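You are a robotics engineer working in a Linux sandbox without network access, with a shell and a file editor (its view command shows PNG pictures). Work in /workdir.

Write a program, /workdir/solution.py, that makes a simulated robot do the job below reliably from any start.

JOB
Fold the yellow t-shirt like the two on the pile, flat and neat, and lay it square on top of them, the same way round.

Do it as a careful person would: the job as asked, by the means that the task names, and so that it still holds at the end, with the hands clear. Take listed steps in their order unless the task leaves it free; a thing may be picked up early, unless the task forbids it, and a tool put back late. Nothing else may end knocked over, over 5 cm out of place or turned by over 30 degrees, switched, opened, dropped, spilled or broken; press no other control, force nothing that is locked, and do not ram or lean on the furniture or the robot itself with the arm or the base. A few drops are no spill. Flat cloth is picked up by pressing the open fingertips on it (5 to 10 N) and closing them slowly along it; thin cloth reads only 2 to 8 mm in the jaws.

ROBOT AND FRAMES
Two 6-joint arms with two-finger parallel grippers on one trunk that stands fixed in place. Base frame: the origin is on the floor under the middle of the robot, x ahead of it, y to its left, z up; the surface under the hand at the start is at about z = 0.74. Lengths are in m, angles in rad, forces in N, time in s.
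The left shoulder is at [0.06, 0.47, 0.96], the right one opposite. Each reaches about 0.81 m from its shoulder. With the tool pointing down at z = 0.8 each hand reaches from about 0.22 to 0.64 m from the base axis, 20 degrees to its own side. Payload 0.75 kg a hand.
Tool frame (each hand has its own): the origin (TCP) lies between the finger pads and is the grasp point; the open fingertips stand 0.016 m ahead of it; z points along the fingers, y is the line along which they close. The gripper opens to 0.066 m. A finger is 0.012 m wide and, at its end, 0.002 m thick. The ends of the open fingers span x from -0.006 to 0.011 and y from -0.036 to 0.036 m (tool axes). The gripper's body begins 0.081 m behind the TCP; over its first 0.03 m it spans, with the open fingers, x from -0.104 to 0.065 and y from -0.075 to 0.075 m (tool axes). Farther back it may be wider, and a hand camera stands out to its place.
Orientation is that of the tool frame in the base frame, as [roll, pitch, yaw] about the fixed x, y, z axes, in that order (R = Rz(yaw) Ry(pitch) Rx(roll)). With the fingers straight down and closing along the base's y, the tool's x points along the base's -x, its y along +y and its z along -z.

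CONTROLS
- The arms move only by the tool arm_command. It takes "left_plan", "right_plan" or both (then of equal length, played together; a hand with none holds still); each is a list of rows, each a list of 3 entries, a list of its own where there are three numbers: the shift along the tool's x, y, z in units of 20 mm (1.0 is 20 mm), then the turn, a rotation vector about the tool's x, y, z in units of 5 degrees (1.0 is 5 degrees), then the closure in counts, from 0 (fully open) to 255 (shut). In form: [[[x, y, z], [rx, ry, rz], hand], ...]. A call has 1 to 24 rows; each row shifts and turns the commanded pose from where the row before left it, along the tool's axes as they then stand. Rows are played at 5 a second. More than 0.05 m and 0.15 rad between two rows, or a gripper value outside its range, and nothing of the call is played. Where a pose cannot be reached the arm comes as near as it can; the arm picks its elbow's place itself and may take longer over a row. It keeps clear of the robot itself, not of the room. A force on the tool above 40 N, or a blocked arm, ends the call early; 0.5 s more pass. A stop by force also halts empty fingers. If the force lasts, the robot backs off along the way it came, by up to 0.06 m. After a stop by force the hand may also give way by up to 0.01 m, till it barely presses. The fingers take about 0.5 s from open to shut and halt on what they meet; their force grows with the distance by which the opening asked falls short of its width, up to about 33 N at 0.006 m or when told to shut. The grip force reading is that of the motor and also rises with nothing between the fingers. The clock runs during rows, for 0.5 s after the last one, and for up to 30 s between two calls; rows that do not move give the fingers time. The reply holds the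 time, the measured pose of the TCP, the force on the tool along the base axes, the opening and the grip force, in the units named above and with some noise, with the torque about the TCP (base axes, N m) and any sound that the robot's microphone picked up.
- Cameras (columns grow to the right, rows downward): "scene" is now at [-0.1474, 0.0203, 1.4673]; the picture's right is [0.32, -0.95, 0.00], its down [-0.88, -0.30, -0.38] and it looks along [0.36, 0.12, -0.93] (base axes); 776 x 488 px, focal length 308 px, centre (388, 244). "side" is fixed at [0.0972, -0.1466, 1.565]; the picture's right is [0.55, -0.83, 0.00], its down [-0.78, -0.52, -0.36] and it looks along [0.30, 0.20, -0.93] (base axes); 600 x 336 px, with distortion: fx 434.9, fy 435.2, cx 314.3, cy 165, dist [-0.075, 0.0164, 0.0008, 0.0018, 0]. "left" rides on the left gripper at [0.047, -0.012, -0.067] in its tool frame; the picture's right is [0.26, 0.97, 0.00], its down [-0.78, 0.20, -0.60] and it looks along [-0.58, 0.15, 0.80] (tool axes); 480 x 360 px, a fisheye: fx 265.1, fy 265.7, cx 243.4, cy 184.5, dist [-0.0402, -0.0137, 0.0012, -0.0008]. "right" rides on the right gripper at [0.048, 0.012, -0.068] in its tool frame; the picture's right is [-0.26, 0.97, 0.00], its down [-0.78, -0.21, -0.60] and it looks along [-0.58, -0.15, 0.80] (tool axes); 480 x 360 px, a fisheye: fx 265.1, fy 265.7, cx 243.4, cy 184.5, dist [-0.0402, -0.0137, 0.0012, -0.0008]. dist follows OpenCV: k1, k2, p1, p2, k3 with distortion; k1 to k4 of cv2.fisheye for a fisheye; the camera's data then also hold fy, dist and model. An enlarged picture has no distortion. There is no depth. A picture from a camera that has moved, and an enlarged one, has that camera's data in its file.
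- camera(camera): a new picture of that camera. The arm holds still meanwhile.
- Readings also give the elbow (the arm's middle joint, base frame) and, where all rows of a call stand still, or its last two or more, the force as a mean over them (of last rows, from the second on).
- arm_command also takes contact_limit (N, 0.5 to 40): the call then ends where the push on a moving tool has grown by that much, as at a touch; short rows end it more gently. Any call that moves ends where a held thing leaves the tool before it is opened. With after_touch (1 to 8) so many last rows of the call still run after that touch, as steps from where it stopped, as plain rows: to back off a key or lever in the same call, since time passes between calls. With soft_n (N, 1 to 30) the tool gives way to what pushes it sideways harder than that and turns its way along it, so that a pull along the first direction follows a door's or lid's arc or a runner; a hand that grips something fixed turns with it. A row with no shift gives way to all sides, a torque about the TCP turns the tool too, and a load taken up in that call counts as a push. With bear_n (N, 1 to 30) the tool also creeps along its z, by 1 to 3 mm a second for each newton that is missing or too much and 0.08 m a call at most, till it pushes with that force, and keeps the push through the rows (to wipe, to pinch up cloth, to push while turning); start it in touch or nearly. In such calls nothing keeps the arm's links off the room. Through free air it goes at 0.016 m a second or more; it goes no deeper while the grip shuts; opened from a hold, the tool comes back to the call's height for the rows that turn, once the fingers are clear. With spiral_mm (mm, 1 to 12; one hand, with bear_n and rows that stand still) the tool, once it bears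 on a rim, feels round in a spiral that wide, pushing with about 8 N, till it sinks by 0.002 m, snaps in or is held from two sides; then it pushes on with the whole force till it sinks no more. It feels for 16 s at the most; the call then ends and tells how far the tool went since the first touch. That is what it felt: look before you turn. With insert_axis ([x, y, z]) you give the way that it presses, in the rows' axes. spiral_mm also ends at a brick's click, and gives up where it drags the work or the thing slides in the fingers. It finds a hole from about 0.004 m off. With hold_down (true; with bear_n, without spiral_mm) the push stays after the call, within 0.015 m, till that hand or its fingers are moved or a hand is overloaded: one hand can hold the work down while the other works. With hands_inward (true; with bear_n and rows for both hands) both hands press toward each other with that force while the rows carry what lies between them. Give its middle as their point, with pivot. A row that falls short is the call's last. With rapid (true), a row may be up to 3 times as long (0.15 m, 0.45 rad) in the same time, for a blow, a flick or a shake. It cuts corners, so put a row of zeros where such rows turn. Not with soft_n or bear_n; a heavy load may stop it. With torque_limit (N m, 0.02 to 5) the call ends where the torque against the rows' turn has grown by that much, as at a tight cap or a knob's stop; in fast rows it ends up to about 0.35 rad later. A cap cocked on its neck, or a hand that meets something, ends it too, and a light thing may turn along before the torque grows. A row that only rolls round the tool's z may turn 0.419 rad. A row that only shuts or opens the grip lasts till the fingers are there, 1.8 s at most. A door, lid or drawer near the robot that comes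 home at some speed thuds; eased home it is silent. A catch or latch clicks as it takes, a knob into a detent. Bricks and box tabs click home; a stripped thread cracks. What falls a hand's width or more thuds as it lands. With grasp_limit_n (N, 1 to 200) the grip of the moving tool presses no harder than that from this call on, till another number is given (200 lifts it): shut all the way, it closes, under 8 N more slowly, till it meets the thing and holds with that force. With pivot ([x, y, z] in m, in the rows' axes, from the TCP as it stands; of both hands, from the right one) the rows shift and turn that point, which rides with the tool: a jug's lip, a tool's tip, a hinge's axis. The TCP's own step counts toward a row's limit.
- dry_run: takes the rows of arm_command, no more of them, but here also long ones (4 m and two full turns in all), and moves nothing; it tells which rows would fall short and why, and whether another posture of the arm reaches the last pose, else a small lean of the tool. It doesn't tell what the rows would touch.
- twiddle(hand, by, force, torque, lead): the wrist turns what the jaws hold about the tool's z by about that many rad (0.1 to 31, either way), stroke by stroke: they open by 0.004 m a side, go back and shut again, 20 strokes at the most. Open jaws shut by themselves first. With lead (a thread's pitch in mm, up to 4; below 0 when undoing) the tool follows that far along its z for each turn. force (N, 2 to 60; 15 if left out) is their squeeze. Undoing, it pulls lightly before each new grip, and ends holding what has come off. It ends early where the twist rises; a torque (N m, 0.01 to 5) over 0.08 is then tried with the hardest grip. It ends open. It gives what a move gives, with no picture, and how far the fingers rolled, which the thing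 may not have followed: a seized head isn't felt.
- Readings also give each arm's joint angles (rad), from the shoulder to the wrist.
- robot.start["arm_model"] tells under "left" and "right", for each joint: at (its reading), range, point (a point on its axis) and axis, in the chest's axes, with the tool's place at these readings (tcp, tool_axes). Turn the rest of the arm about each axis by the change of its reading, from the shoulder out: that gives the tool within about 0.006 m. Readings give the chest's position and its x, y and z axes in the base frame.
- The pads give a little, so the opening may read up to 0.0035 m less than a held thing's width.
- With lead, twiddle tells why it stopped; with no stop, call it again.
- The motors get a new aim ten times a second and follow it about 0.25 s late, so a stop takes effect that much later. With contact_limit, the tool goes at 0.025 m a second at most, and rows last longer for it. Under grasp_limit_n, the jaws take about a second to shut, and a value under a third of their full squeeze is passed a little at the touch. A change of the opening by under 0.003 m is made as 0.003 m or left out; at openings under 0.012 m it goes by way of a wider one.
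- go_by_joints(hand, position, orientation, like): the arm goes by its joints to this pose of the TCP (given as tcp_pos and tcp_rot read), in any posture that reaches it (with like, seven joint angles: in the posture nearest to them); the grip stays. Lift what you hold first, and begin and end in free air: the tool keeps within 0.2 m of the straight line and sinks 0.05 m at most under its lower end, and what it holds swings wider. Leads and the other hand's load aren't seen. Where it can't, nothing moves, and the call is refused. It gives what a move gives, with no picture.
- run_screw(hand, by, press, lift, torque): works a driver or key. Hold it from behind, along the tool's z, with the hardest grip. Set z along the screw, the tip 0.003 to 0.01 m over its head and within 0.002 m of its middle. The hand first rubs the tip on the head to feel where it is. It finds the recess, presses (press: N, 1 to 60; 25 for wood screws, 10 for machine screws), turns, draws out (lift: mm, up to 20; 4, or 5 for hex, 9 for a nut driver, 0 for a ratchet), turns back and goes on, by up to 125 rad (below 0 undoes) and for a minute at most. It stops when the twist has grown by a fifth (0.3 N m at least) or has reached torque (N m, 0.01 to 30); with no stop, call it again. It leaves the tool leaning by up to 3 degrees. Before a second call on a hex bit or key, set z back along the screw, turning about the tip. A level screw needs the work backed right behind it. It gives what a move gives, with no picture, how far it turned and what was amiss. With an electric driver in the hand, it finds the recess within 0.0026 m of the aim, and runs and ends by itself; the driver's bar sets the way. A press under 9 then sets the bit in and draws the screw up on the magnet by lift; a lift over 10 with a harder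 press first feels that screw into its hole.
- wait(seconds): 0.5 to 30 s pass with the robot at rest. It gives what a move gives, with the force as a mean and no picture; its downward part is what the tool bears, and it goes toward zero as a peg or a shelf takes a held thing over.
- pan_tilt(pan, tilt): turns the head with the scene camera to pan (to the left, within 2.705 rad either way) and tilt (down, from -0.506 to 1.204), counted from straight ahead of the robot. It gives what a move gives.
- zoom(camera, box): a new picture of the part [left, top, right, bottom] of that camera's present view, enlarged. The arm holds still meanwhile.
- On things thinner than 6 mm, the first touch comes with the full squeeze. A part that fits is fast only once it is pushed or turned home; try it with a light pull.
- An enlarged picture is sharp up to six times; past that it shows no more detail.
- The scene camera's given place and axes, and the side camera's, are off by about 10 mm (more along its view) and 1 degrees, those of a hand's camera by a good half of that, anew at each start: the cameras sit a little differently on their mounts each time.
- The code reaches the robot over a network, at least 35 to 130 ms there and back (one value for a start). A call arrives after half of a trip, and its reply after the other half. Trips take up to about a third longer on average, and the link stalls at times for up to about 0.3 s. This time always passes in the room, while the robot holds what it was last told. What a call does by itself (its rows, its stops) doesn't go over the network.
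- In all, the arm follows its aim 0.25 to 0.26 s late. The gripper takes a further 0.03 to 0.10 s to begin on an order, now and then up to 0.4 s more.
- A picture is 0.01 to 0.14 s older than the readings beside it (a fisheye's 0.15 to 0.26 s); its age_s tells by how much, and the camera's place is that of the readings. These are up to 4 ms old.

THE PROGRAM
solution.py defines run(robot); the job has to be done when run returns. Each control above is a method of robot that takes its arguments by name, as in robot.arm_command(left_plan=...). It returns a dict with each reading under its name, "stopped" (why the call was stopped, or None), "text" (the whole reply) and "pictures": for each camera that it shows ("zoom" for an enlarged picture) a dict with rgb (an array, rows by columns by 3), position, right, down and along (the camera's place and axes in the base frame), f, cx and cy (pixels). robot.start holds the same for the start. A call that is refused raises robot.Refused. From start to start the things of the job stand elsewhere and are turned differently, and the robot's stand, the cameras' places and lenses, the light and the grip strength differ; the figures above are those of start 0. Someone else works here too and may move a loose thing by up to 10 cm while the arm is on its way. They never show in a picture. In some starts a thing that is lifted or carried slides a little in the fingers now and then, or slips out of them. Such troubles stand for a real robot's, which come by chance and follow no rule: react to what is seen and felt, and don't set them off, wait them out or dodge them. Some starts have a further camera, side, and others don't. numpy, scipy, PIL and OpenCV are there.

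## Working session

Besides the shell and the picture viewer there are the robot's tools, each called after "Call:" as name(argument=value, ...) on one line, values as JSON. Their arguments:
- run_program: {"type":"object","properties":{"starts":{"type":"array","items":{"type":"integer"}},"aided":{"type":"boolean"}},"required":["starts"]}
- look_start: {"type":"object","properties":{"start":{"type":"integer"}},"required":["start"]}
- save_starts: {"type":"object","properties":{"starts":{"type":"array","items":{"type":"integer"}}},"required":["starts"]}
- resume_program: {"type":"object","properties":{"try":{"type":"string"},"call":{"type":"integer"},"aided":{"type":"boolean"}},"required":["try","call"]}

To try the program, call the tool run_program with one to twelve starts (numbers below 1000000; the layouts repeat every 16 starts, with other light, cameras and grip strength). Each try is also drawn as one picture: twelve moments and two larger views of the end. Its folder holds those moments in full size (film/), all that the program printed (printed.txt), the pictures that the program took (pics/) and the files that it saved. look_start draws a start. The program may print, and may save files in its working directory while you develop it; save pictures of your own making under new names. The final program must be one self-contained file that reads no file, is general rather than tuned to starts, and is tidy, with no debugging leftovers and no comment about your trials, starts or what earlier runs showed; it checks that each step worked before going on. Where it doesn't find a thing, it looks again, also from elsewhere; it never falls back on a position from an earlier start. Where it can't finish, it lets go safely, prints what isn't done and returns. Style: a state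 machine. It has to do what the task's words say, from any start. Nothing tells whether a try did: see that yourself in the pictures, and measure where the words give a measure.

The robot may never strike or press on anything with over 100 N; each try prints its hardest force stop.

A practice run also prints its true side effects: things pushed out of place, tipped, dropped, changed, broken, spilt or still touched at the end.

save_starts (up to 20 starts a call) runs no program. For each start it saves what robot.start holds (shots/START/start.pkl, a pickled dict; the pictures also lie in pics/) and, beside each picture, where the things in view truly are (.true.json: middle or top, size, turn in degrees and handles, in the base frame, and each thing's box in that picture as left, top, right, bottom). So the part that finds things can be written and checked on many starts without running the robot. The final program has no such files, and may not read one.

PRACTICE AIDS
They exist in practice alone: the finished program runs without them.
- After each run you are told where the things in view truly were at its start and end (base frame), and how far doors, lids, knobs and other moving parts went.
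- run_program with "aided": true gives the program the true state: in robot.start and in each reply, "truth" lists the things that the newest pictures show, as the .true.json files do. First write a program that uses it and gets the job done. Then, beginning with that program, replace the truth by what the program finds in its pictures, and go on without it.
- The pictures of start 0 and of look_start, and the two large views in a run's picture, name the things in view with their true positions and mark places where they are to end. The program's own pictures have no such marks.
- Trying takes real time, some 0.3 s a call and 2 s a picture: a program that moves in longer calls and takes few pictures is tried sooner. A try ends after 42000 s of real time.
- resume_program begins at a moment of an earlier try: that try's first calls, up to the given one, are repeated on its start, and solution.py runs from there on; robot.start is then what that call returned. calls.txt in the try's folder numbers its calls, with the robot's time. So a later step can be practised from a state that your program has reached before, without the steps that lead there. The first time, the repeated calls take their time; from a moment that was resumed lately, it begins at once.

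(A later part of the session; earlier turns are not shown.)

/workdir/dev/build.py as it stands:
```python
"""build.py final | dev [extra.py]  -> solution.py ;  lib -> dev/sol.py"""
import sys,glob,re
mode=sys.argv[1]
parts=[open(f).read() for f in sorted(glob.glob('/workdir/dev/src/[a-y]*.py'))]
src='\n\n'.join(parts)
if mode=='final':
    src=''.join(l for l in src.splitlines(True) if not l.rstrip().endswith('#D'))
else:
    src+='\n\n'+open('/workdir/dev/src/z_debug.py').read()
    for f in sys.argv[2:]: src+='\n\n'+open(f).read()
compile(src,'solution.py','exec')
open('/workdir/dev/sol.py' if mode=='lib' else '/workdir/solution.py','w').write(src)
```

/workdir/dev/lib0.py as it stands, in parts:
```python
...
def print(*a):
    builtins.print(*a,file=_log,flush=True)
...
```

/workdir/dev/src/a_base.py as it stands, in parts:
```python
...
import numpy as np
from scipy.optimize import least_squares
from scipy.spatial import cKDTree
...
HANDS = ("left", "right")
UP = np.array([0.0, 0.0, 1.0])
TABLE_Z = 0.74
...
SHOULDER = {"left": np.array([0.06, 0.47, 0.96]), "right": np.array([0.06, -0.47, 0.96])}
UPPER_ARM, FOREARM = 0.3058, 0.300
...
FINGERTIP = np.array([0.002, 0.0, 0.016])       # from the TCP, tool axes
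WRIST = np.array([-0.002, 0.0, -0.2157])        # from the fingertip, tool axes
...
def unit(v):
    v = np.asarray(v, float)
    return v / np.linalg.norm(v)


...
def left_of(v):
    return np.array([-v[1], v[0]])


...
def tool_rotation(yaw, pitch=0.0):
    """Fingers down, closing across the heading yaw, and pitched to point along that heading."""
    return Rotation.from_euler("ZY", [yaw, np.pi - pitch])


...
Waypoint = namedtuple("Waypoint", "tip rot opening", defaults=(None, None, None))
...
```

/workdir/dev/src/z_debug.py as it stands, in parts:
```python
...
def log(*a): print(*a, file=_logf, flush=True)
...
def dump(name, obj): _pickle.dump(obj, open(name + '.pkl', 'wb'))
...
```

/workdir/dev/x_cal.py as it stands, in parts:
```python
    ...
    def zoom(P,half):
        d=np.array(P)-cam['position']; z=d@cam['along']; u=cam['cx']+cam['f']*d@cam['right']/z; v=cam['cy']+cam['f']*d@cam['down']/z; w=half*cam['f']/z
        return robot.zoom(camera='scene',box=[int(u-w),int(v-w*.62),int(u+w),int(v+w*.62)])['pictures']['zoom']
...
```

View /workdir/tmp/a.jpg

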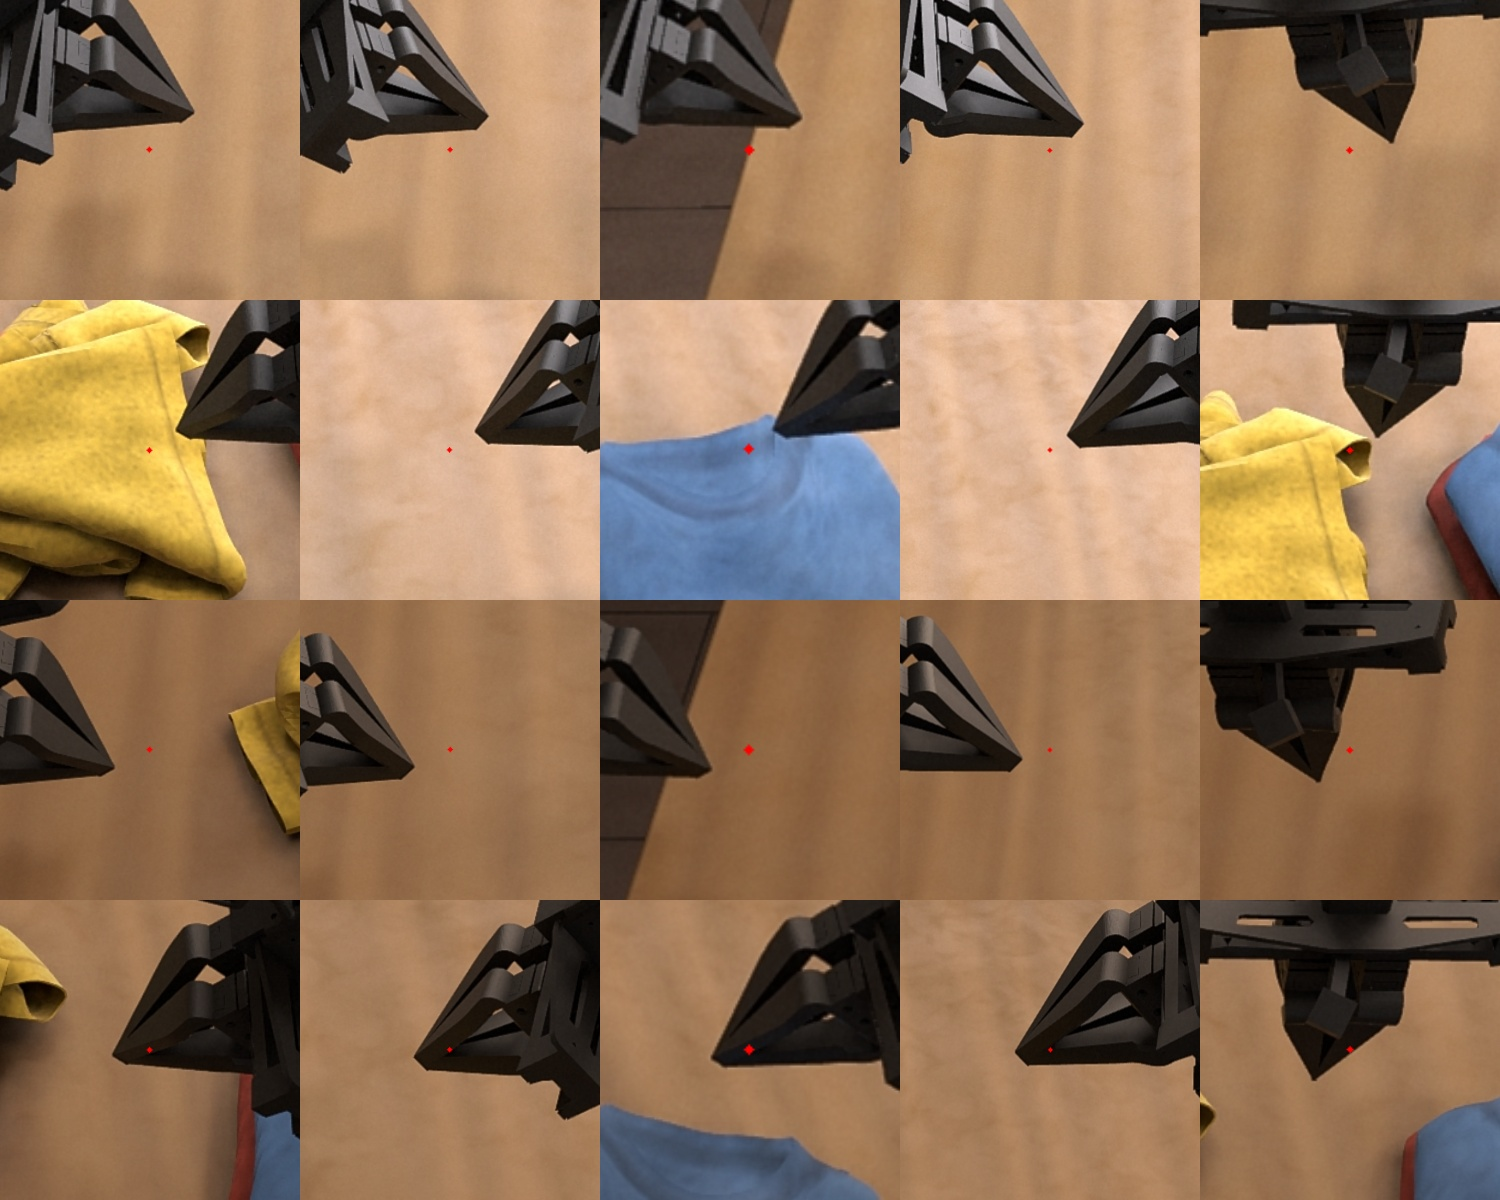

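```bash
cd /workdir; cat > dev/src/b_camera.py <<'E'
# ---------------------------------------------------------------- camera

class View:
    """A picture with its camera, whose place and axes carry the correction found for them."""

    def __init__(self, picture, correction=np.zeros(6)):
        self.picture = picture
        self.rgb = picture["rgb"]
        self.position = np.asarray(picture["position"]) + correction[:3]
        axes = np.array([picture["right"], picture["down"], picture["along"]], float)
        self.axes = Rotation.from_rotvec(correction[3:]).apply(axes)
        self.focal = picture["f"]
        self.centre = np.array([picture["cx"], picture["cy"]])

    def pixel(self, points):
        seen = (np.asarray(points) - self.position) @ self.axes.T
        return self.centre + self.focal * seen[..., :2] / seen[..., 2:]

    def pixels_per_metre(self, point):
        return self.focal / ((point - self.position) @ self.axes[2])

    def ray(self, pixels):
        return self.axes[2] + (np.asarray(pixels) - self.centre) / self.focal @ self.axes[:2]

    def place(self, pixels, height):
        """Where pixels lie on the level that is so high over the table."""
        ray = self.ray(pixels)
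        return self.position[:2] + ray[..., :2] * (TABLE_Z + height - self.position[2]) / ray[..., 2:]

    def sample(self, points):
        """The colours at a grid of points; black where the picture does not reach."""
        pixels = self.pixel(points).astype(np.float32)
        return cv2.remap(self.rgb, pixels[..., 0], pixels[..., 1], cv2.INTER_LINEAR)


class Plan:
    """A picture redrawn as seen from straight above, on one level over the table."""

    def __init__(self, view, centre, half, cell, height=0.005):
        self.view, self.centre, self.cell = view, np.asarray(centre, float), cell
        self.count = int(half / cell)
        steps = (self.count - np.arange(2 * self.count)) * cell
        self.xy = np.stack(np.meshgrid(centre[0] + steps, centre[1] + steps, indexing="ij"), -1)
        self.rgb = view.sample(np.dstack([self.xy, np.full(self.xy.shape[:2], TABLE_Z + height)]))

    def world(self, pixels):
        return self.centre + (self.count - np.asarray(pixels)[..., ::-1]) * self.cell

    def pixel(self, xy):
        return (self.count - (np.asarray(xy)[..., :2] - self.centre) / self.cell)[..., ::-1]

    def read(self, image, xy):
        column, row = np.moveaxis(self.pixel(xy), -1, 0)
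        return ndimage.map_coordinates(image, [row, column], order=1, mode="nearest")

    def fill(self, polygon):
        mask = np.zeros(self.xy.shape[:2], np.uint8)
        return cv2.fillPoly(mask, [np.round(self.pixel(polygon)).astype(np.int32)], 1) > 0


def find_fingertip(view, hand):
    """The pixel of the shut fingers' point, a dark wedge near where the hand is read; or None."""
    cell, reach, radius = 0.0005, 130, 28
    expected = view.pixel(hand.tip)
    ahead = unit(expected - view.pixel(hand.tip - 0.03 * hand.rot.apply(UP)))
    axes = np.array([ahead, left_of(ahead)]) * cell * view.pixels_per_metre(hand.tip)
    grid = np.stack(np.meshgrid(*[np.arange(-reach, reach + 1)] * 2), -1)
    pixels = (expected + grid @ axes).astype(np.float32)
    shade = np.log(view.rgb.max(2).astype(np.float32) + 25)
    patch = cv2.remap(shade, pixels[..., 0], pixels[..., 1], cv2.INTER_LINEAR, borderMode=cv2.BORDER_REPLICATE)
    x, y = np.meshgrid(*[np.arange(-radius, radius + 1)] * 2)
    ring, bearing = (np.hypot(x, y) > 3) & (np.hypot(x, y) <= radius), np.degrees(np.arctan2(y, x))

    def mean_over(low, high):
        sector = ring & ((bearing - low) % 360 <= high - low)
        return cv2.filter2D(patch, -1, (sector / sector.sum()).astype(np.float32))

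    inside = mean_over(162, 198)
    around = np.min([mean_over(-135, -60), mean_over(-60, 60), mean_over(60, 135)], 0)
    contrast = (around - inside)[radius:-radius, radius:-radius]
    row, column = np.array(np.unravel_index(contrast.argmax(), contrast.shape)) + radius
    if contrast.max() < 0.35:
        return None
    near = np.hypot(*np.moveaxis(grid - grid[row, column], -1, 0)) < 14
    dark = grid[near & (patch < (inside[row, column] + around[row, column]) / 2)]
    if not len(dark):
        return None
    return expected + (dark[dark[:, 0] >= dark[:, 0].max() - 3].mean(0) - [1, 0]) @ axes


def solve_camera(sightings):
    """The camera's correction and each hand's own offset, from (hand, tip, picture, pixel)."""
    def misfit(x):
        errors = []
        for hand, tip, picture, pixel in sightings:
            view = View(picture, x[:6])
            offset = x[6:8] if hand == "left" else x[8:]
            errors += list((view.pixel(tip + np.r_[offset, 0]) - pixel) / view.pixels_per_metre(tip) / 0.0015)
        return np.r_[errors, x[:3] / 0.012, x[3:6] / 0.02, x[6:] / 0.002]

    fit = least_squares(misfit, np.zeros(10), x_scale=0.01)
    return fit.x[:6], {"left": fit.x[6:8], "right": fit.x[8:]}, np.abs(fit.fun[:-10]).max() * 0.0015
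E
sed -i 's/^from scipy.optimize import least_squares/from scipy import ndimage\nfrom scipy.optimize import least_squares/' dev/src/a_base.py
python3 dev/build.py lib
cat > tmp/cv2.py <<'E'
import sys,os; sys.path.insert(0,'/workdir/dev'); os.chdir('/workdir/tmp')
from sol import *
import pickle
rows=[]
for s in (9,11):
    D=pickle.load(open(f'../runs/010_start{s}/data.pkl','rb')); S=[]
    for p,m in D['obs']:
        for h in HANDS:
            v=View(p); w=Waypoint(m[h][0],Rotation.from_matrix(m[h][1])); px=find_fingertip(v,w)
            if px is None: print('none',h); continue
            S.append((h,w.tip,p,px))
    for use in (S,S[:4]):
        c,off,worst=solve_camera(use); print(s,c*1000,off,worst)
        print(np.array([(View(p,c).place(px,t[2]-.74)-t[:2]-off[h])*1000 for h,t,p,px in S]).round(1).tolist())
E
python3 tmp/cv2.py; python3 - <<'E'
import pickle
D=pickle.load(open('/workdir/runs/005_start14/data.pkl','rb')); print(len(D['cal']),D['cal'][2][1])
E
```

```text
4 {'stopped': None, 'time_s': 10.8, 'left_tcp_pos': [0.4163, 0.0993, 0.8496], 'left_tcp_rot': [-3.138, 0.7, 1.644], 'left_ft_force': [4.6, -4.0, -1.7], 'left_ft_torque': [0.12, -0.27, 0.08], 'left_opening': 0.0, 'left_finger_force': 25.0, 'left_joint angles': [0.609, 0.494, 0.0, 1.778, 0.997, 0.642, -1.651], 'left_elbow': [0.2201, 0.359, 1.196], 'right_tcp_pos': [0.4191, -0.0501, 0.8383], 'right_tcp_rot': [3.122, 0.689, -1.656], 'right_ft_force': [9.5, 8.0, -6.5], 'right_ft_torque': [-0.08, -0.2, -0.08], 'right_opening': 0.0, 'right_finger_force': 23.8, 'right_joint angles': [0.695, 0.6, 0.0, 1.618, 0.92, 0.625, -1.487], 'right_elbow': [0.228, -0.33, 1.1739], "left joints allow a turn about the tool's z of": [1.396, -4.712], "right joints allow a turn about the tool's z of": [4.538, -1.571], 'chest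 position': [-0.0002, 0.0, 0.9601], 'chest axes': [[1.0, 0.0, 0.0], [0.0, 1.0, 0.0], [0.0, 0.0, 1.0]], 'head pan, tilt': [0.0, 0.902], 'truth': [{'name': 'yellow t-shirt', 'centre': [0.432, -0.044, 0.763], 'corners': [[0.323, -0.105, 0.754], [0.479, -0.141, 0.767], [0.535, -0.069, 0.743], [0.41, 0.075, 0.745]], 'top_z': 0.8, 'own_corners': [[0.341, -0.05, 0.742], [0.401, -0.119, 0.755], [0.471, -0.138, 0.753], [0.413, 0.062, 0.741]], 'lies_open': 0.23, 'neck': [0.532, -0.095, 0.755]}, {'name': 'folded blue t-shirt', 'centre': [0.449, -0.237, 0.77], 'size': [0.18, 0.199, 0.02], 'yaw': -83.0, 'tilt': 0, 'foot_top_z': [0.76, 0.781]}, {'name': 'folded red t-shirt', 'centre': [0.454, -0.228, 0.75], 'size': [0.18, 0.199, 0.02], 'yaw': -85.0, 'tilt': 0, 'foot_top_z': [0.737, 0.762]}]}Traceback (most recent call last):
  File "/workdir/tmp/cv2.py", line 2, in <module>
    from sol import *
  File "/workdir/dev/sol.py", line 10, in <module>
    import cv2
  File "/workdir/tmp/cv2.py", line 8, in <module>
    for h in HANDS:
             ^^^^^
NameError: name 'HANDS' is not defined
```

```bash
cd /workdir; mv tmp/cv2.py tmp/t_cal.py; rm -rf tmp/__pycache__; cat >> tmp/t_cal.py <<'E'
for s in [0,1,2,3,5,7,8,10,11,13,14,15]:
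    D=pickle.load(open(f'../runs/005_start{s}/data.pkl','rb')); p,r=D['cal'][2]; out=[]
    for h in HANDS:
        R=Rotation.from_euler('xyz',r[h+'_tcp_rot']); w=Waypoint(np.array(r[h+'_tcp_pos'])+R.apply(FINGERTIP),R); v=View(p); px=find_fingertip(v,w)
        out.append(None if px is None else ((v.place(px,w.tip[2]-.74)-w.tip[:2])*1000).round(0))
    print(s,out)
E
python3 tmp/t_cal.py
```

```text
9 [ -5.923  17.504 -16.861 -11.986 -15.238 -14.413] {'left': array([0.003, 0.008]), 'right': array([ 0.005, -0.009])} 0.040727578900720006
[[-8.6, 39.3], [2.4, -1.1], [-15.9, 37.7], [3.8, -4.9], [14.1, -28.6], [3.4, -2.9], [3.8, -16.6], [-5.1, 4.0], [1.0, -26.9], [0.9, -1.2]]
9 [  9.318 -15.956 -90.589  18.306 -62.212 -17.581] {'left': array([-0.002,  0.014]), 'right': array([ 0.002, -0.013])} 0.007344309466896002
[[5.4, 2.5], [5.1, -0.8], [-8.7, 5.1], [-2.5, -7.0], [28.4, -67.4], [-1.6, 13.2], [-15.1, -53.6], [-33.9, 0.4], [11.9, -61.7], [-0.4, 0.8]]
11 [ 30.279  47.598   7.305 -92.887  18.855  22.32 ] {'left': array([-0.009,  0.012]), 'right': array([ 0.017, -0.014])} 0.04064858460617202
[[5.2, -1.0], [8.8, 24.3], [-2.0, 4.7], [-21.7, -36.2], [-12.6, -9.4], [24.0, 15.7], [8.4, 16.6], [-1.9, -41.8], [-7.4, -6.7], [-1.6, 27.1]]
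11 [  6.202 -61.915 -43.499   7.135 -46.666 107.015] {'left': array([-0.006,  0.011]), 'right': array([ 0.008, -0.009])} 0.02427495572550653
[[-3.8, -11.1], [16.4, 19.2], [-0.8, 16.4], [-13.3, -23.9], [-19.0, -3.9], [33.2, 35.2], [-12.2, -6.9], [-17.7, -54.9], [-14.9, -9.9], [6.0, 28.2]]
0 [array([-23.,  -8.]), array([79.,  7.])]
1 [array([-11.,  54.]), array([  8., -49.])]
2 [array([36.,  2.]), array([49., -7.])]
3 [array([-20.,  67.]), array([-14., -59.])]
5 [array([ 5., -4.]), array([-28., -55.])]
7 [array([30., 12.]), array([-10., -40.])]
8 [array([52., 30.]), array([-8.,  4.])]
10 [array([32., 42.]), array([ -7., -44.])]
11 [array([-10.,  17.]), array([-3., 16.])]
13 [array([-4.,  7.]), array([-26., -43.])]
14 [array([-5., 56.]), array([ -4., -58.])]
15 [array([-17.,  43.]), array([  2., -18.])]
```

```bash
cd /workdir; python3 - <<'E'
import re
s=open('dev/src/b_camera.py').read()
a=s.index('def find_fingertip'); b=s.index('def solve_camera')
s=s[:a]+'''def find_fingertip(view, hand):
    """The pixel of the shut fingers' point, a dark wedge near where the hand is read; or None."""
    cell, reach, radius = 0.0005, 160, 50
    expected = view.pixel(hand.tip)
    ahead = unit(expected - view.pixel(hand.tip - 0.03 * hand.rot.apply(UP)))
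    axes = np.array([ahead, left_of(ahead)]) * cell * view.pixels_per_metre(hand.tip)
    grid = np.stack(np.meshgrid(*[np.arange(-reach, reach + 1)] * 2), -1)
    pixels = (expected + grid @ axes).astype(np.float32)
    patch = cv2.remap(view.rgb.max(2), pixels[..., 0], pixels[..., 1], cv2.INTER_LINEAR,
                      borderMode=cv2.BORDER_REPLICATE)
    dark = (patch < 0.55 * np.median(patch[:, reach:])).astype(np.uint8)
    dark = cv2.morphologyEx(dark, cv2.MORPH_CLOSE, np.ones((21, 21), np.uint8)).astype(np.float32)
    x, y = np.meshgrid(*[np.arange(-radius, radius + 1)] * 2)
    distance, bearing = np.hypot(x, y), np.degrees(np.abs(np.arctan2(y, x)))
    inside, around = (distance <= radius) & (bearing > 160), (distance <= radius) & (bearing < 135)
    weights = (inside / inside.sum() - 3 * around / around.sum()) / (0.5 + distance / radius)
    fit = cv2.filter2D(dark, -1, (weights / weights[inside].sum()).astype(np.float32))[radius:-radius, radius:-radius]
    if fit.max() < 0.75:
        return None
    best = grid[radius:-radius, radius:-radius].reshape(-1, 2)[fit.argmax()]
    point = grid[(np.linalg.norm(grid - best, axis=-1) < radius) & (dark > 0)]
    return expected + (point[point[:, 0] >= point[:, 0].max() - 3].mean(0) - [1, 0]) @ axes


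'''+s[b:]
open('dev/src/b_camera.py','w').write(s)
E
python3 dev/build.py lib; python3 tmp/t_cal.py
```

```text
9 [ 8.441 -6.121 -4.281  9.748 19.912 16.823] {'left': array([-0.001, -0.009]), 'right': array([0.008, 0.009])} 0.04966891524993376
[[7.3, -2.0], [-8.5, -13.7], [-1.3, 3.6], [-17.4, -8.8], [0.4, -4.6], [-9.4, -7.0], [-0.4, 1.7], [-15.1, -9.7], [-10.0, -4.2], [53.0, 46.6]]
9 [-12.848  19.37    2.305  -9.735   4.922   3.34 ] {'left': array([ 0.002, -0.   ]), 'right': array([-0.002, -0.   ])} 0.0016027418314035267
[[1.8, -1.4], [-0.8, -0.7], [0.3, 1.6], [-1.2, 0.8], [-2.9, -3.8], [2.0, -1.8], [-2.8, 5.4], [-2.6, 5.5], [-14.1, -3.6], [65.6, 58.4]]
11 [ 3.123 -7.772 -5.567 -5.003 -9.73  -9.242] {'left': array([-0.001, -0.   ]), 'right': array([0.001, 0.   ])} 0.006897544478244178
[[1.5, 1.8], [3.9, 0.8], [0.5, 1.1], [2.9, -2.4], [0.9, 0.6], [1.7, 0.2], [0.9, 0.0], [2.1, -1.1], [-5.0, -3.7], [-8.8, 2.5]]
11 [  0.569 -14.452  -3.325   2.019  -8.223  -6.223] {'left': array([-0.002,  0.001]), 'right': array([ 0.002, -0.001])} 0.0015270968045610002
[[-0.4, 0.5], [1.2, 1.0], [-1.0, 0.1], [0.1, -1.5], [-0.5, 0.6], [-1.5, 1.2], [0.0, -2.6], [0.0, -2.0], [-6.7, -4.7], [-11.5, 2.9]]
0 [array([-23.,  -8.]), array([-37.,   3.])]
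1 [array([ 4., -8.]), array([21., -2.])]
2 [array([36.,  3.]), array([49., -7.])]
3 [array([10., -7.]), array([  4., -11.])]
5 [array([ 5., -4.]), array([-10.,  -5.])]
7 [array([30., 12.]), array([ 5., 10.])]
8 [array([6., 3.]), array([-8.,  4.])]
10 [array([-85.,  23.]), None]
11 [array([-10.,  17.]), array([-3., 16.])]
13 [array([-4.,  7.]), array([-9., 10.])]
14 [array([11., -4.]), array([ 8., -6.])]
15 [array([-34., -27.]), array([-31., -13.])]
```

```bash
cd /workdir; cat > tmp/t_cal2.py <<'E'
import sys,os; sys.path.insert(0,'/workdir/dev'); os.chdir('/workdir/tmp')
from sol import *
import pickle
T=[]
for s in [0,1,2,3,5,7,8,10,11,13,14,15]:
    D=pickle.load(open(f'../runs/005_start{s}/data.pkl','rb')); p,r=D['cal'][2]; out=[]; im=p['rgb'][:,:,::-1].copy(); v=View(p); c=0
    for h in HANDS:
        R=Rotation.from_euler('xyz',r[h+'_tcp_rot']); w=Waypoint(np.array(r[h+'_tcp_pos'])+R.apply(FINGERTIP),R); px=find_fingertip(v,w); c=c+w.tip/2
        cv2.circle(im,tuple(int(x) for x in v.pixel(w.tip)),2,(0,0,255),-1)
        if px is not None: cv2.circle(im,tuple(int(round(x)) for x in px),2,(0,255,0),-1)
    u=v.pixel(c); k=260/(.17*v.pixels_per_metre(c))
    im=cv2.warpAffine(im,np.array([[k,0,260-u[0]*k],[0,k,130-u[1]*k]]),(520,260)); cv2.putText(im,str(s),(5,20),0,.7,(0,0,255),2); T.append(im)
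cv2.imwrite('a.jpg',np.vstack([np.hstack(T[i:i+3]) for i in range(0,12,3)]))
E
python3 tmp/t_cal2.py
```

```text
(no output)
```

View /workdir/tmp/a.jpg

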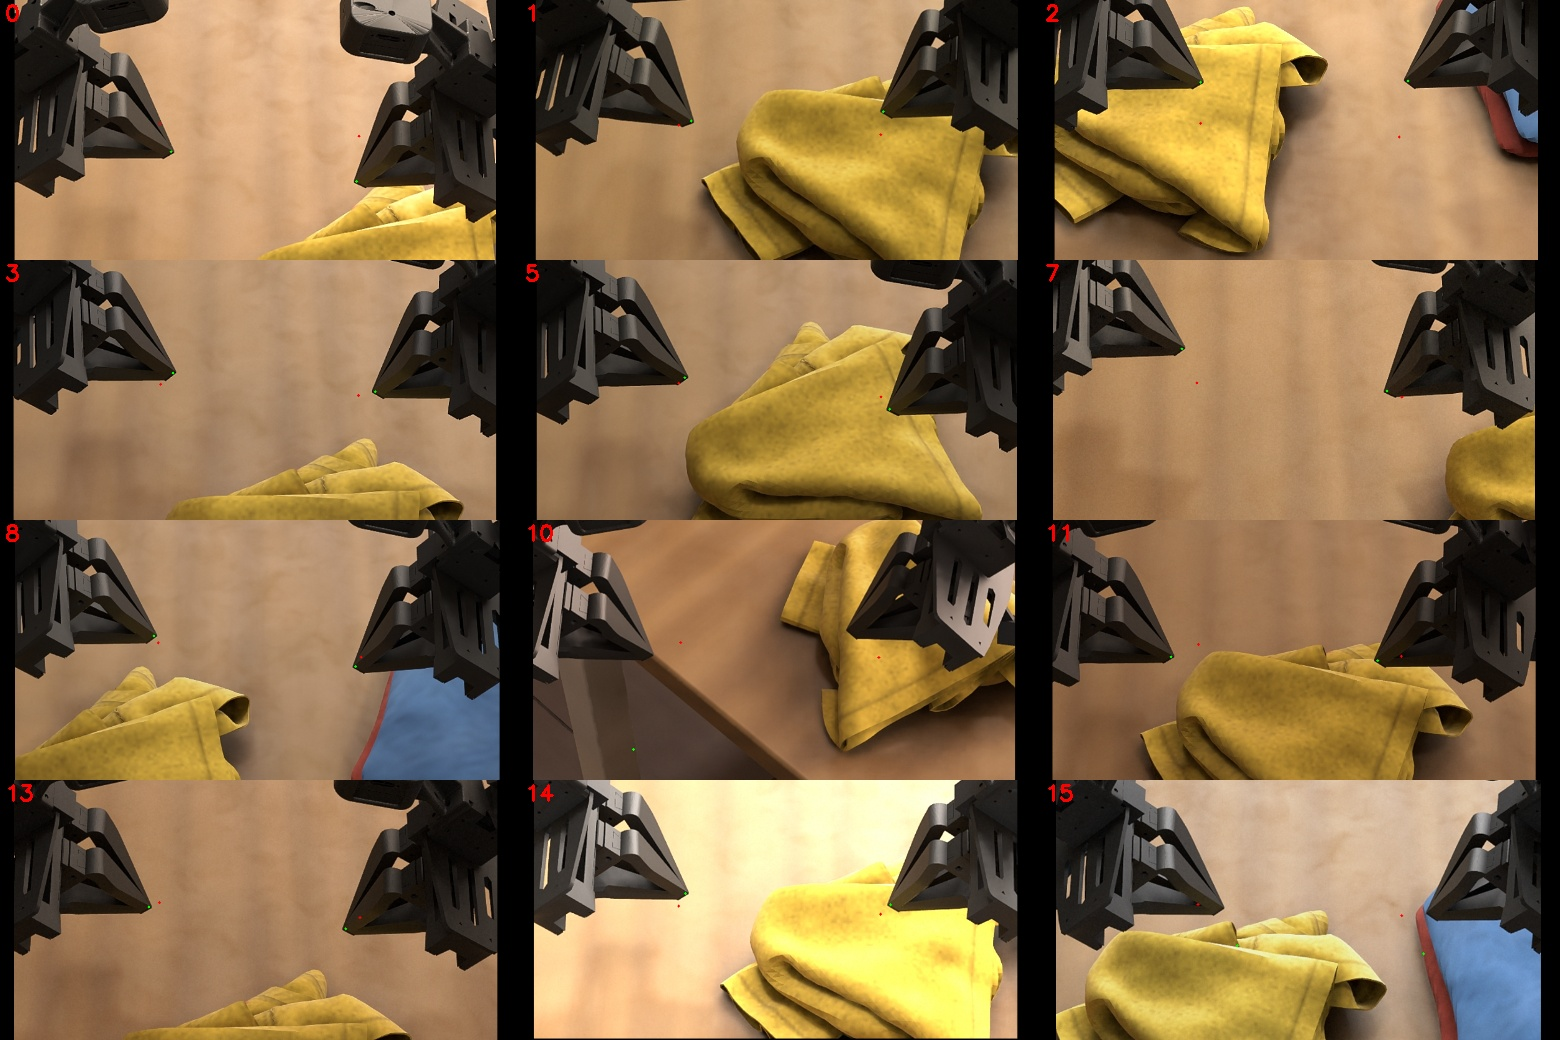

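```bash
cd /workdir; python3 - <<'E'
s=open('dev/src/b_camera.py').read()
a=s.index('    patch = cv2.remap(view.rgb.max(2)'); b=s.index('    dark = cv2.morphologyEx')
s=s[:a]+'''    patch = cv2.remap(view.rgb, pixels[..., 0], pixels[..., 1], cv2.INTER_LINEAR, borderMode=cv2.BORDER_REPLICATE)
    high, low = patch.max(2).astype(float), patch.min(2)
    dark = ((high < 0.55 * np.median(high[:, reach:])) & (high - low < 0.3 * high + 10)).astype(np.uint8)
    dark = cv2.morphologyEx(dark, cv2.MORPH_OPEN, np.ones((3, 3), np.uint8))
'''+s[b:]
open('dev/src/b_camera.py','w').write(s)
E
python3 dev/build.py lib
cat > tmp/t_cal3.py <<'E'
import sys,os; sys.path.insert(0,'/workdir/dev'); os.chdir('/workdir/tmp')
from sol import *
import pickle,json,glob,re
def loadpic(f):
    j=json.load(open(f[:-4]+'.json')); j=j.get('camera',j) if isinstance(j.get('camera'),dict) else j
    j={k:(np.array(v) if isinstance(v,list) else v) for k,v in j.items()}; j['rgb']=cv2.imread(f)[:,:,::-1].copy(); return j
PO=[(1.5,.7),(1.3,.75),(1.5,.6),(1.4,.8),(0,0)]
ALL={};T=[]
for s in (5,9,11,12,14,20):
    fs=sorted(glob.glob(f'../runs/010_start{s}/pics/*zoom.png'))[3:]; L=open(f'../runs/010_start{s}/log.txt').read().splitlines()[1:6]; S=[]; row=[]
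    for f,l,(y,pi) in zip(fs,L,PO):
        p=loadpic(f); v=View(p); o=[]
        for h,sg in zip(HANDS,(-1,1)):
            tip=np.array(re.search(h[0]+r':\[([^\]]*)\]',l).group(1).split(),float); w=Waypoint(tip,tool_rotation(sg*y,pi)); px=find_fingertip(v,w)
            if px is not None: S.append((h,w,p,px))
            o.append(None if px is None else ((v.place(px,tip[2]-.74)-tip[:2])*1000).round(0).tolist())
        row.append(o)
    print(s); [print('   ',h,[r[i] for r in row]) for i,h in enumerate(HANDS)]; ALL[s]=S
pickle.dump(ALL,open('sight.pkl','wb'))
E
python3 tmp/t_cal3.py; python3 - <<'E'
import pickle,numpy as np
D=pickle.load(open('/workdir/shots/0/start.pkl','rb')); 
for k,v in D['arm_model']['left'].items(): print(k,v)
E
```

```text
5
    left [[3.0, -1.0], [6.0, -1.0], [1.0, -0.0], [6.0, -1.0], [-7.0, -7.0]]
    right [[-10.0, -8.0], [-3.0, -9.0], [-8.0, -11.0], [-6.0, -4.0], [-5.0, -7.0]]
9
    left [[23.0, -15.0], [22.0, -12.0], [21.0, -16.0], [18.0, -11.0], [9.0, -16.0]]
    right [[16.0, -17.0], [19.0, -18.0], [14.0, -17.0], [10.0, -12.0], [15.0, -15.0]]
11
    left [[-8.0, 19.0], [-7.0, 20.0], [-9.0, 20.0], [-6.0, 15.0], [-11.0, 15.0]]
    right [[0.0, 14.0], [3.0, 11.0], [-5.0, 15.0], [-2.0, 14.0], [-12.0, 18.0]]
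12
    left [[0.0, 10.0], [-1.0, 23.0], [-1.0, 11.0], [-3.0, 10.0], [-3.0, 7.0]]
    right [[-4.0, 13.0], [-3.0, 15.0], [-3.0, 18.0], [-7.0, 11.0], [5.0, -1.0]]
14
    left [[12.0, -3.0], [13.0, 7.0], [15.0, -1.0], [9.0, -1.0], [7.0, -1.0]]
    right [[10.0, -8.0], [19.0, -10.0], [7.0, -8.0], [6.0, -7.0], [-23.0, 6.0]]
20
    left [[19.0, -2.0], [33.0, 1.0], [20.0, 1.0], [15.0, 2.0], [18.0, 5.0]]
    right [[34.0, -6.0], [51.0, -13.0], [34.0, -11.0], [33.0, -8.0], [15.0, -3.0]]
at [0.91839, 0.34523, 0.0, 1.24058, 0.0, 1.57202, 0.9149]
range [[-3.05433, 3.05433], [-1.81514, 1.22173], [0.0, 0.0], [0.03491, 3.10669], [-3.05433, 3.05433], [-1.8326, 2.19911], [-3.05433, 3.05433]]
point [[0.06, 0.47, -0.048], [0.06, 0.47, 0.0], [0.06, 0.47, 0.0], [0.1557, 0.3448, 0.2621], [0.2771, 0.1859, 0.2591], [0.3378, 0.1064, 0.2576], [0.3367, 0.1078, 0.1529]]
axis [[0.0, 0.0, -1.0], [0.7946, 0.6071, 0.0], [0.0, 0.0, 0.0], [0.7946, 0.6071, 0.0], [-0.607, 0.7945, 0.0151], [0.7946, 0.6071, 0.0], [0.0099, -0.0129, 0.9999]]
slides [False, False, False, False, False, False, False]
tcp [0.3359, 0.109, 0.0579]
tool_axes [[-1.0, 0.0026, 0.0091], [0.0027, 0.9999, 0.0129], [-0.0091, 0.0129, -0.9999]]
```

```bash
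cd /workdir; cat > tmp/t_cal4.py <<'E'
import sys,os; sys.path.insert(0,'/workdir/dev'); os.chdir('/workdir/tmp')
from sol import *
import pickle
ALL=pickle.load(open('sight.pkl','rb'))
def levers(hand,tip,rot):
    sh=SHOULDER[hand]; w=tip+rot.apply(WRIST); d=w-sh; out=unit(d*[1,1,0]); ax=np.cross(UP,out); L=min(np.linalg.norm(d),.605)
    el=np.arcsin(d[2]/np.linalg.norm(d))+np.arccos((UPPER_ARM**2+L*L-FOREARM**2)/(2*UPPER_ARM*L))
    e=sh+UPPER_ARM*(out*np.cos(el)+UP*np.sin(el)); f=unit(w-e); k=unit(np.cross(f,rot.apply(UP)))
    return np.array([np.cross(a,tip-p) for a,p in ((UP,sh),(ax,sh),(ax,e),(f,w),(k,w))]).T
def fit(S,sig,noise=.002):
    J=[levers(h,w.tip,w.rot) for h,w,p,px in S]
    def res(x):
        r=[]
        for (h,w,p,px),j in zip(S,J):
            v=View(p,x[:6]); q=x[6:11] if h=='left' else x[11:]
            r+=list((v.pixel(w.tip+j@q)-px)/v.pixels_per_metre(w.tip)/noise)
        return np.r_[r,x[:3]/.01,x[3:6]/.015,x[6:]/np.tile(sig,2)]
    return least_squares(res,np.zeros(16),x_scale=.01).x
def err(x,s):
    h,w,p,px=s; q=x[6:11] if h=='left' else x[11:]; t=w.tip+levers(h,w.tip,w.rot)@q
    return (View(p,x[:6]).place(px,t[2]-.74)-t[:2])*1000
for sig in ([1e-5]*5,[.005]*5,[.01]*5,[.005,.005,.005,.03,.03],[.01,.005,.005,.03,.015],[.01,.01,.01,.04,.04]):
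    E=[];E2=[];E3=[]
    for s,S in ALL.items():
        for k in range(4):
            x=fit([q for i,q in enumerate(S[:8]) if i//2!=k],np.array(sig)); E+=[err(x,q) for q in S[2*k:2*k+2]]
        x=fit(S[:8],np.array(sig)); E2+=[err(x,q) for q in S[8:]]; E3+=[err(x,q) for q in S[:8]]
        if sig[0]==.01 and sig[3]==.04: print(s,np.degrees(x[6:]).round(1),(x[:6]*1000).round(0))
    print(sig,'loo',np.sqrt(np.mean(np.square(E),0)),'fit',np.sqrt(np.mean(np.square(E3),0)),'vert',np.mean(E2,0),np.std(E2,0))
print(np.round(E2).tolist()); print(np.round(E).reshape(6,16))
E
python3 tmp/t_cal4.py
```

```text
[1e-05, 1e-05, 1e-05, 1e-05, 1e-05] loo [4.518 4.036] fit [3.07  2.784] vert [-6.885 -0.656] [9.607 6.702]
[0.005, 0.005, 0.005, 0.005, 0.005] loo [3.698 3.14 ] fit [1.928 1.772] vert [-7.569 -0.514] [10.299  6.525]
[0.01, 0.01, 0.01, 0.01, 0.01] loo [3.695 2.965] fit [1.716 1.432] vert [-7.645 -0.514] [10.517  6.492]
[0.005, 0.005, 0.005, 0.03, 0.03] loo [3.959 3.068] fit [1.883 1.623] vert [-9.785 -0.67 ] [10.69   5.883]
[0.01, 0.005, 0.005, 0.03, 0.015] loo [3.781 2.858] fit [1.855 1.404] vert [-7.795 -0.657] [10.439  6.218]
5 [ 0.4 -0.  -0.1 -0.1 -1.3  0.2 -0.1  0.3 -0.9 -0.4] [11. -4. -4.  9.  3.  6.]
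9 [ 0.5  0.1 -0.2 -0.7  0.4 -0.1  0.   0.4 -0.3 -0.3] [-9.  2.  9. 14. 14.  7.]
11 [ 0.1  0.   0.2  1.3 -0.9 -0.4 -0.2  0.   0.4 -1. ] [  8.  -8.   4. -11.   3.  -2.]
12 [ 0.9  0.3 -0.1 -1.1 -0.1 -0.1 -0.2 -0.  -0.4  0.3] [ -2.   2.  12. -10.   3. -16.]
14 [ 0.9  0.4 -0.1 -0.7  0.4 -0.3 -0.4  0.4 -1.  -0.5] [ 1.  4.  9. -2. 17.  0.]
20 [ 0.1 -0.5  0.1  0.9  1.2 -0.7 -0.5 -0.2  0.7 -0.6] [ 3.  1.  9.  2. 31.  1.]
[0.01, 0.01, 0.01, 0.04, 0.04] loo [4.041 3.005] fit [1.691 1.312] vert [-7.858 -0.809] [10.734  5.68 ]
[[-8.0, -2.0], [-1.0, 1.0], [-9.0, -2.0], [-2.0, 2.0], [-9.0, -3.0], [-9.0, 0.0], [2.0, -4.0], [6.0, -14.0], [-2.0, -2.0], [-38.0, 13.0], [-7.0, -1.0], [-17.0, 2.0]]
[[ 1.  0. -3. -0.  0.  1.  6. -0. -1. -1. -1. -3. -0.  1. -0.  4.]
 [ 4. -1.  2. -3. -2.  2.  4. -0.  1. -1. -4.  0. -3.  3. -6.  3.]
 [-1.  0.  2.  0.  3.  0.  6. -3. -0.  1. -4.  1.  1. -1. -4.  2.]
 [-2. -4. -3.  1.  1. 11.  3. -1.  3. -4. -2.  2.  2. -4.  2. -2.]
 [-2. -4. -1. -3. -3. 10.  8. -1.  8. -1. -6.  1.  0. -2. -6.  1.]
 [ 0. -1.  2.  1. 10.  1.  9. -4. -4. -0. -4.  3. -7.  1. -7. -1.]]
```

```bash
cd /workdir
cat > tmp/t_seg.py <<'E'
import sys,os; sys.path.insert(0,'/workdir/dev'); os.chdir('/workdir/tmp')
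from sol import *
import pickle
T=[]
for s in [0,2,5,10,11,14]:
    D=pickle.load(open(f'../runs/005_start{s}/data.pkl','rb')); P=Plan(View(D['wide']),[.45,0],.55,.004,0)
    r,g,b=np.log(cv2.GaussianBlur(P.rgb.astype('f'),(0,0),.8)+8).transpose(2,0,1)
    f=[(2*g-r-b)*200+30,(r-b)*120+100,(g-3.5)*120,np.hypot(cv2.Sobel(g+b,-1,1,0),cv2.Sobel(g+b,-1,0,1))*200]
    T.append(np.vstack([P.rgb[:,:,::-1]]+[cv2.cvtColor(np.clip(x,0,255).astype('uint8'),cv2.COLOR_GRAY2BGR) for x in f]))
    y=2*g-r-b; m=P.fill(np.array(D['truth'][0]['centre'][:2])+.04*np.array([[1,1],[1,-1],[-1,-1],[-1,1]])); t=P.fill(np.array([[.6,.2],[.9,.2],[.9,-.2],[.6,-.1]]))
    print(s,np.percentile(y[m],[2,50,98]),np.percentile(y[t],[2,50,98]))
cv2.imwrite('a.jpg',np.hstack(T))
E
python3 tmp/t_seg.py
```

```text
0 [0.55  0.646 0.723] [0.033 0.054 0.094]
2 [0.452 0.754 0.843] [0.012 0.144 0.283]
5 [0.622 0.675 0.71 ] [0.018 0.041 0.081]
10 [0.384 0.635 0.671] [-0.086  0.078  0.474]
11 [0.62  0.68  0.699] [0.006 0.037 0.075]
14 [0.239 0.48  0.746] [0.    0.097 0.277]
```

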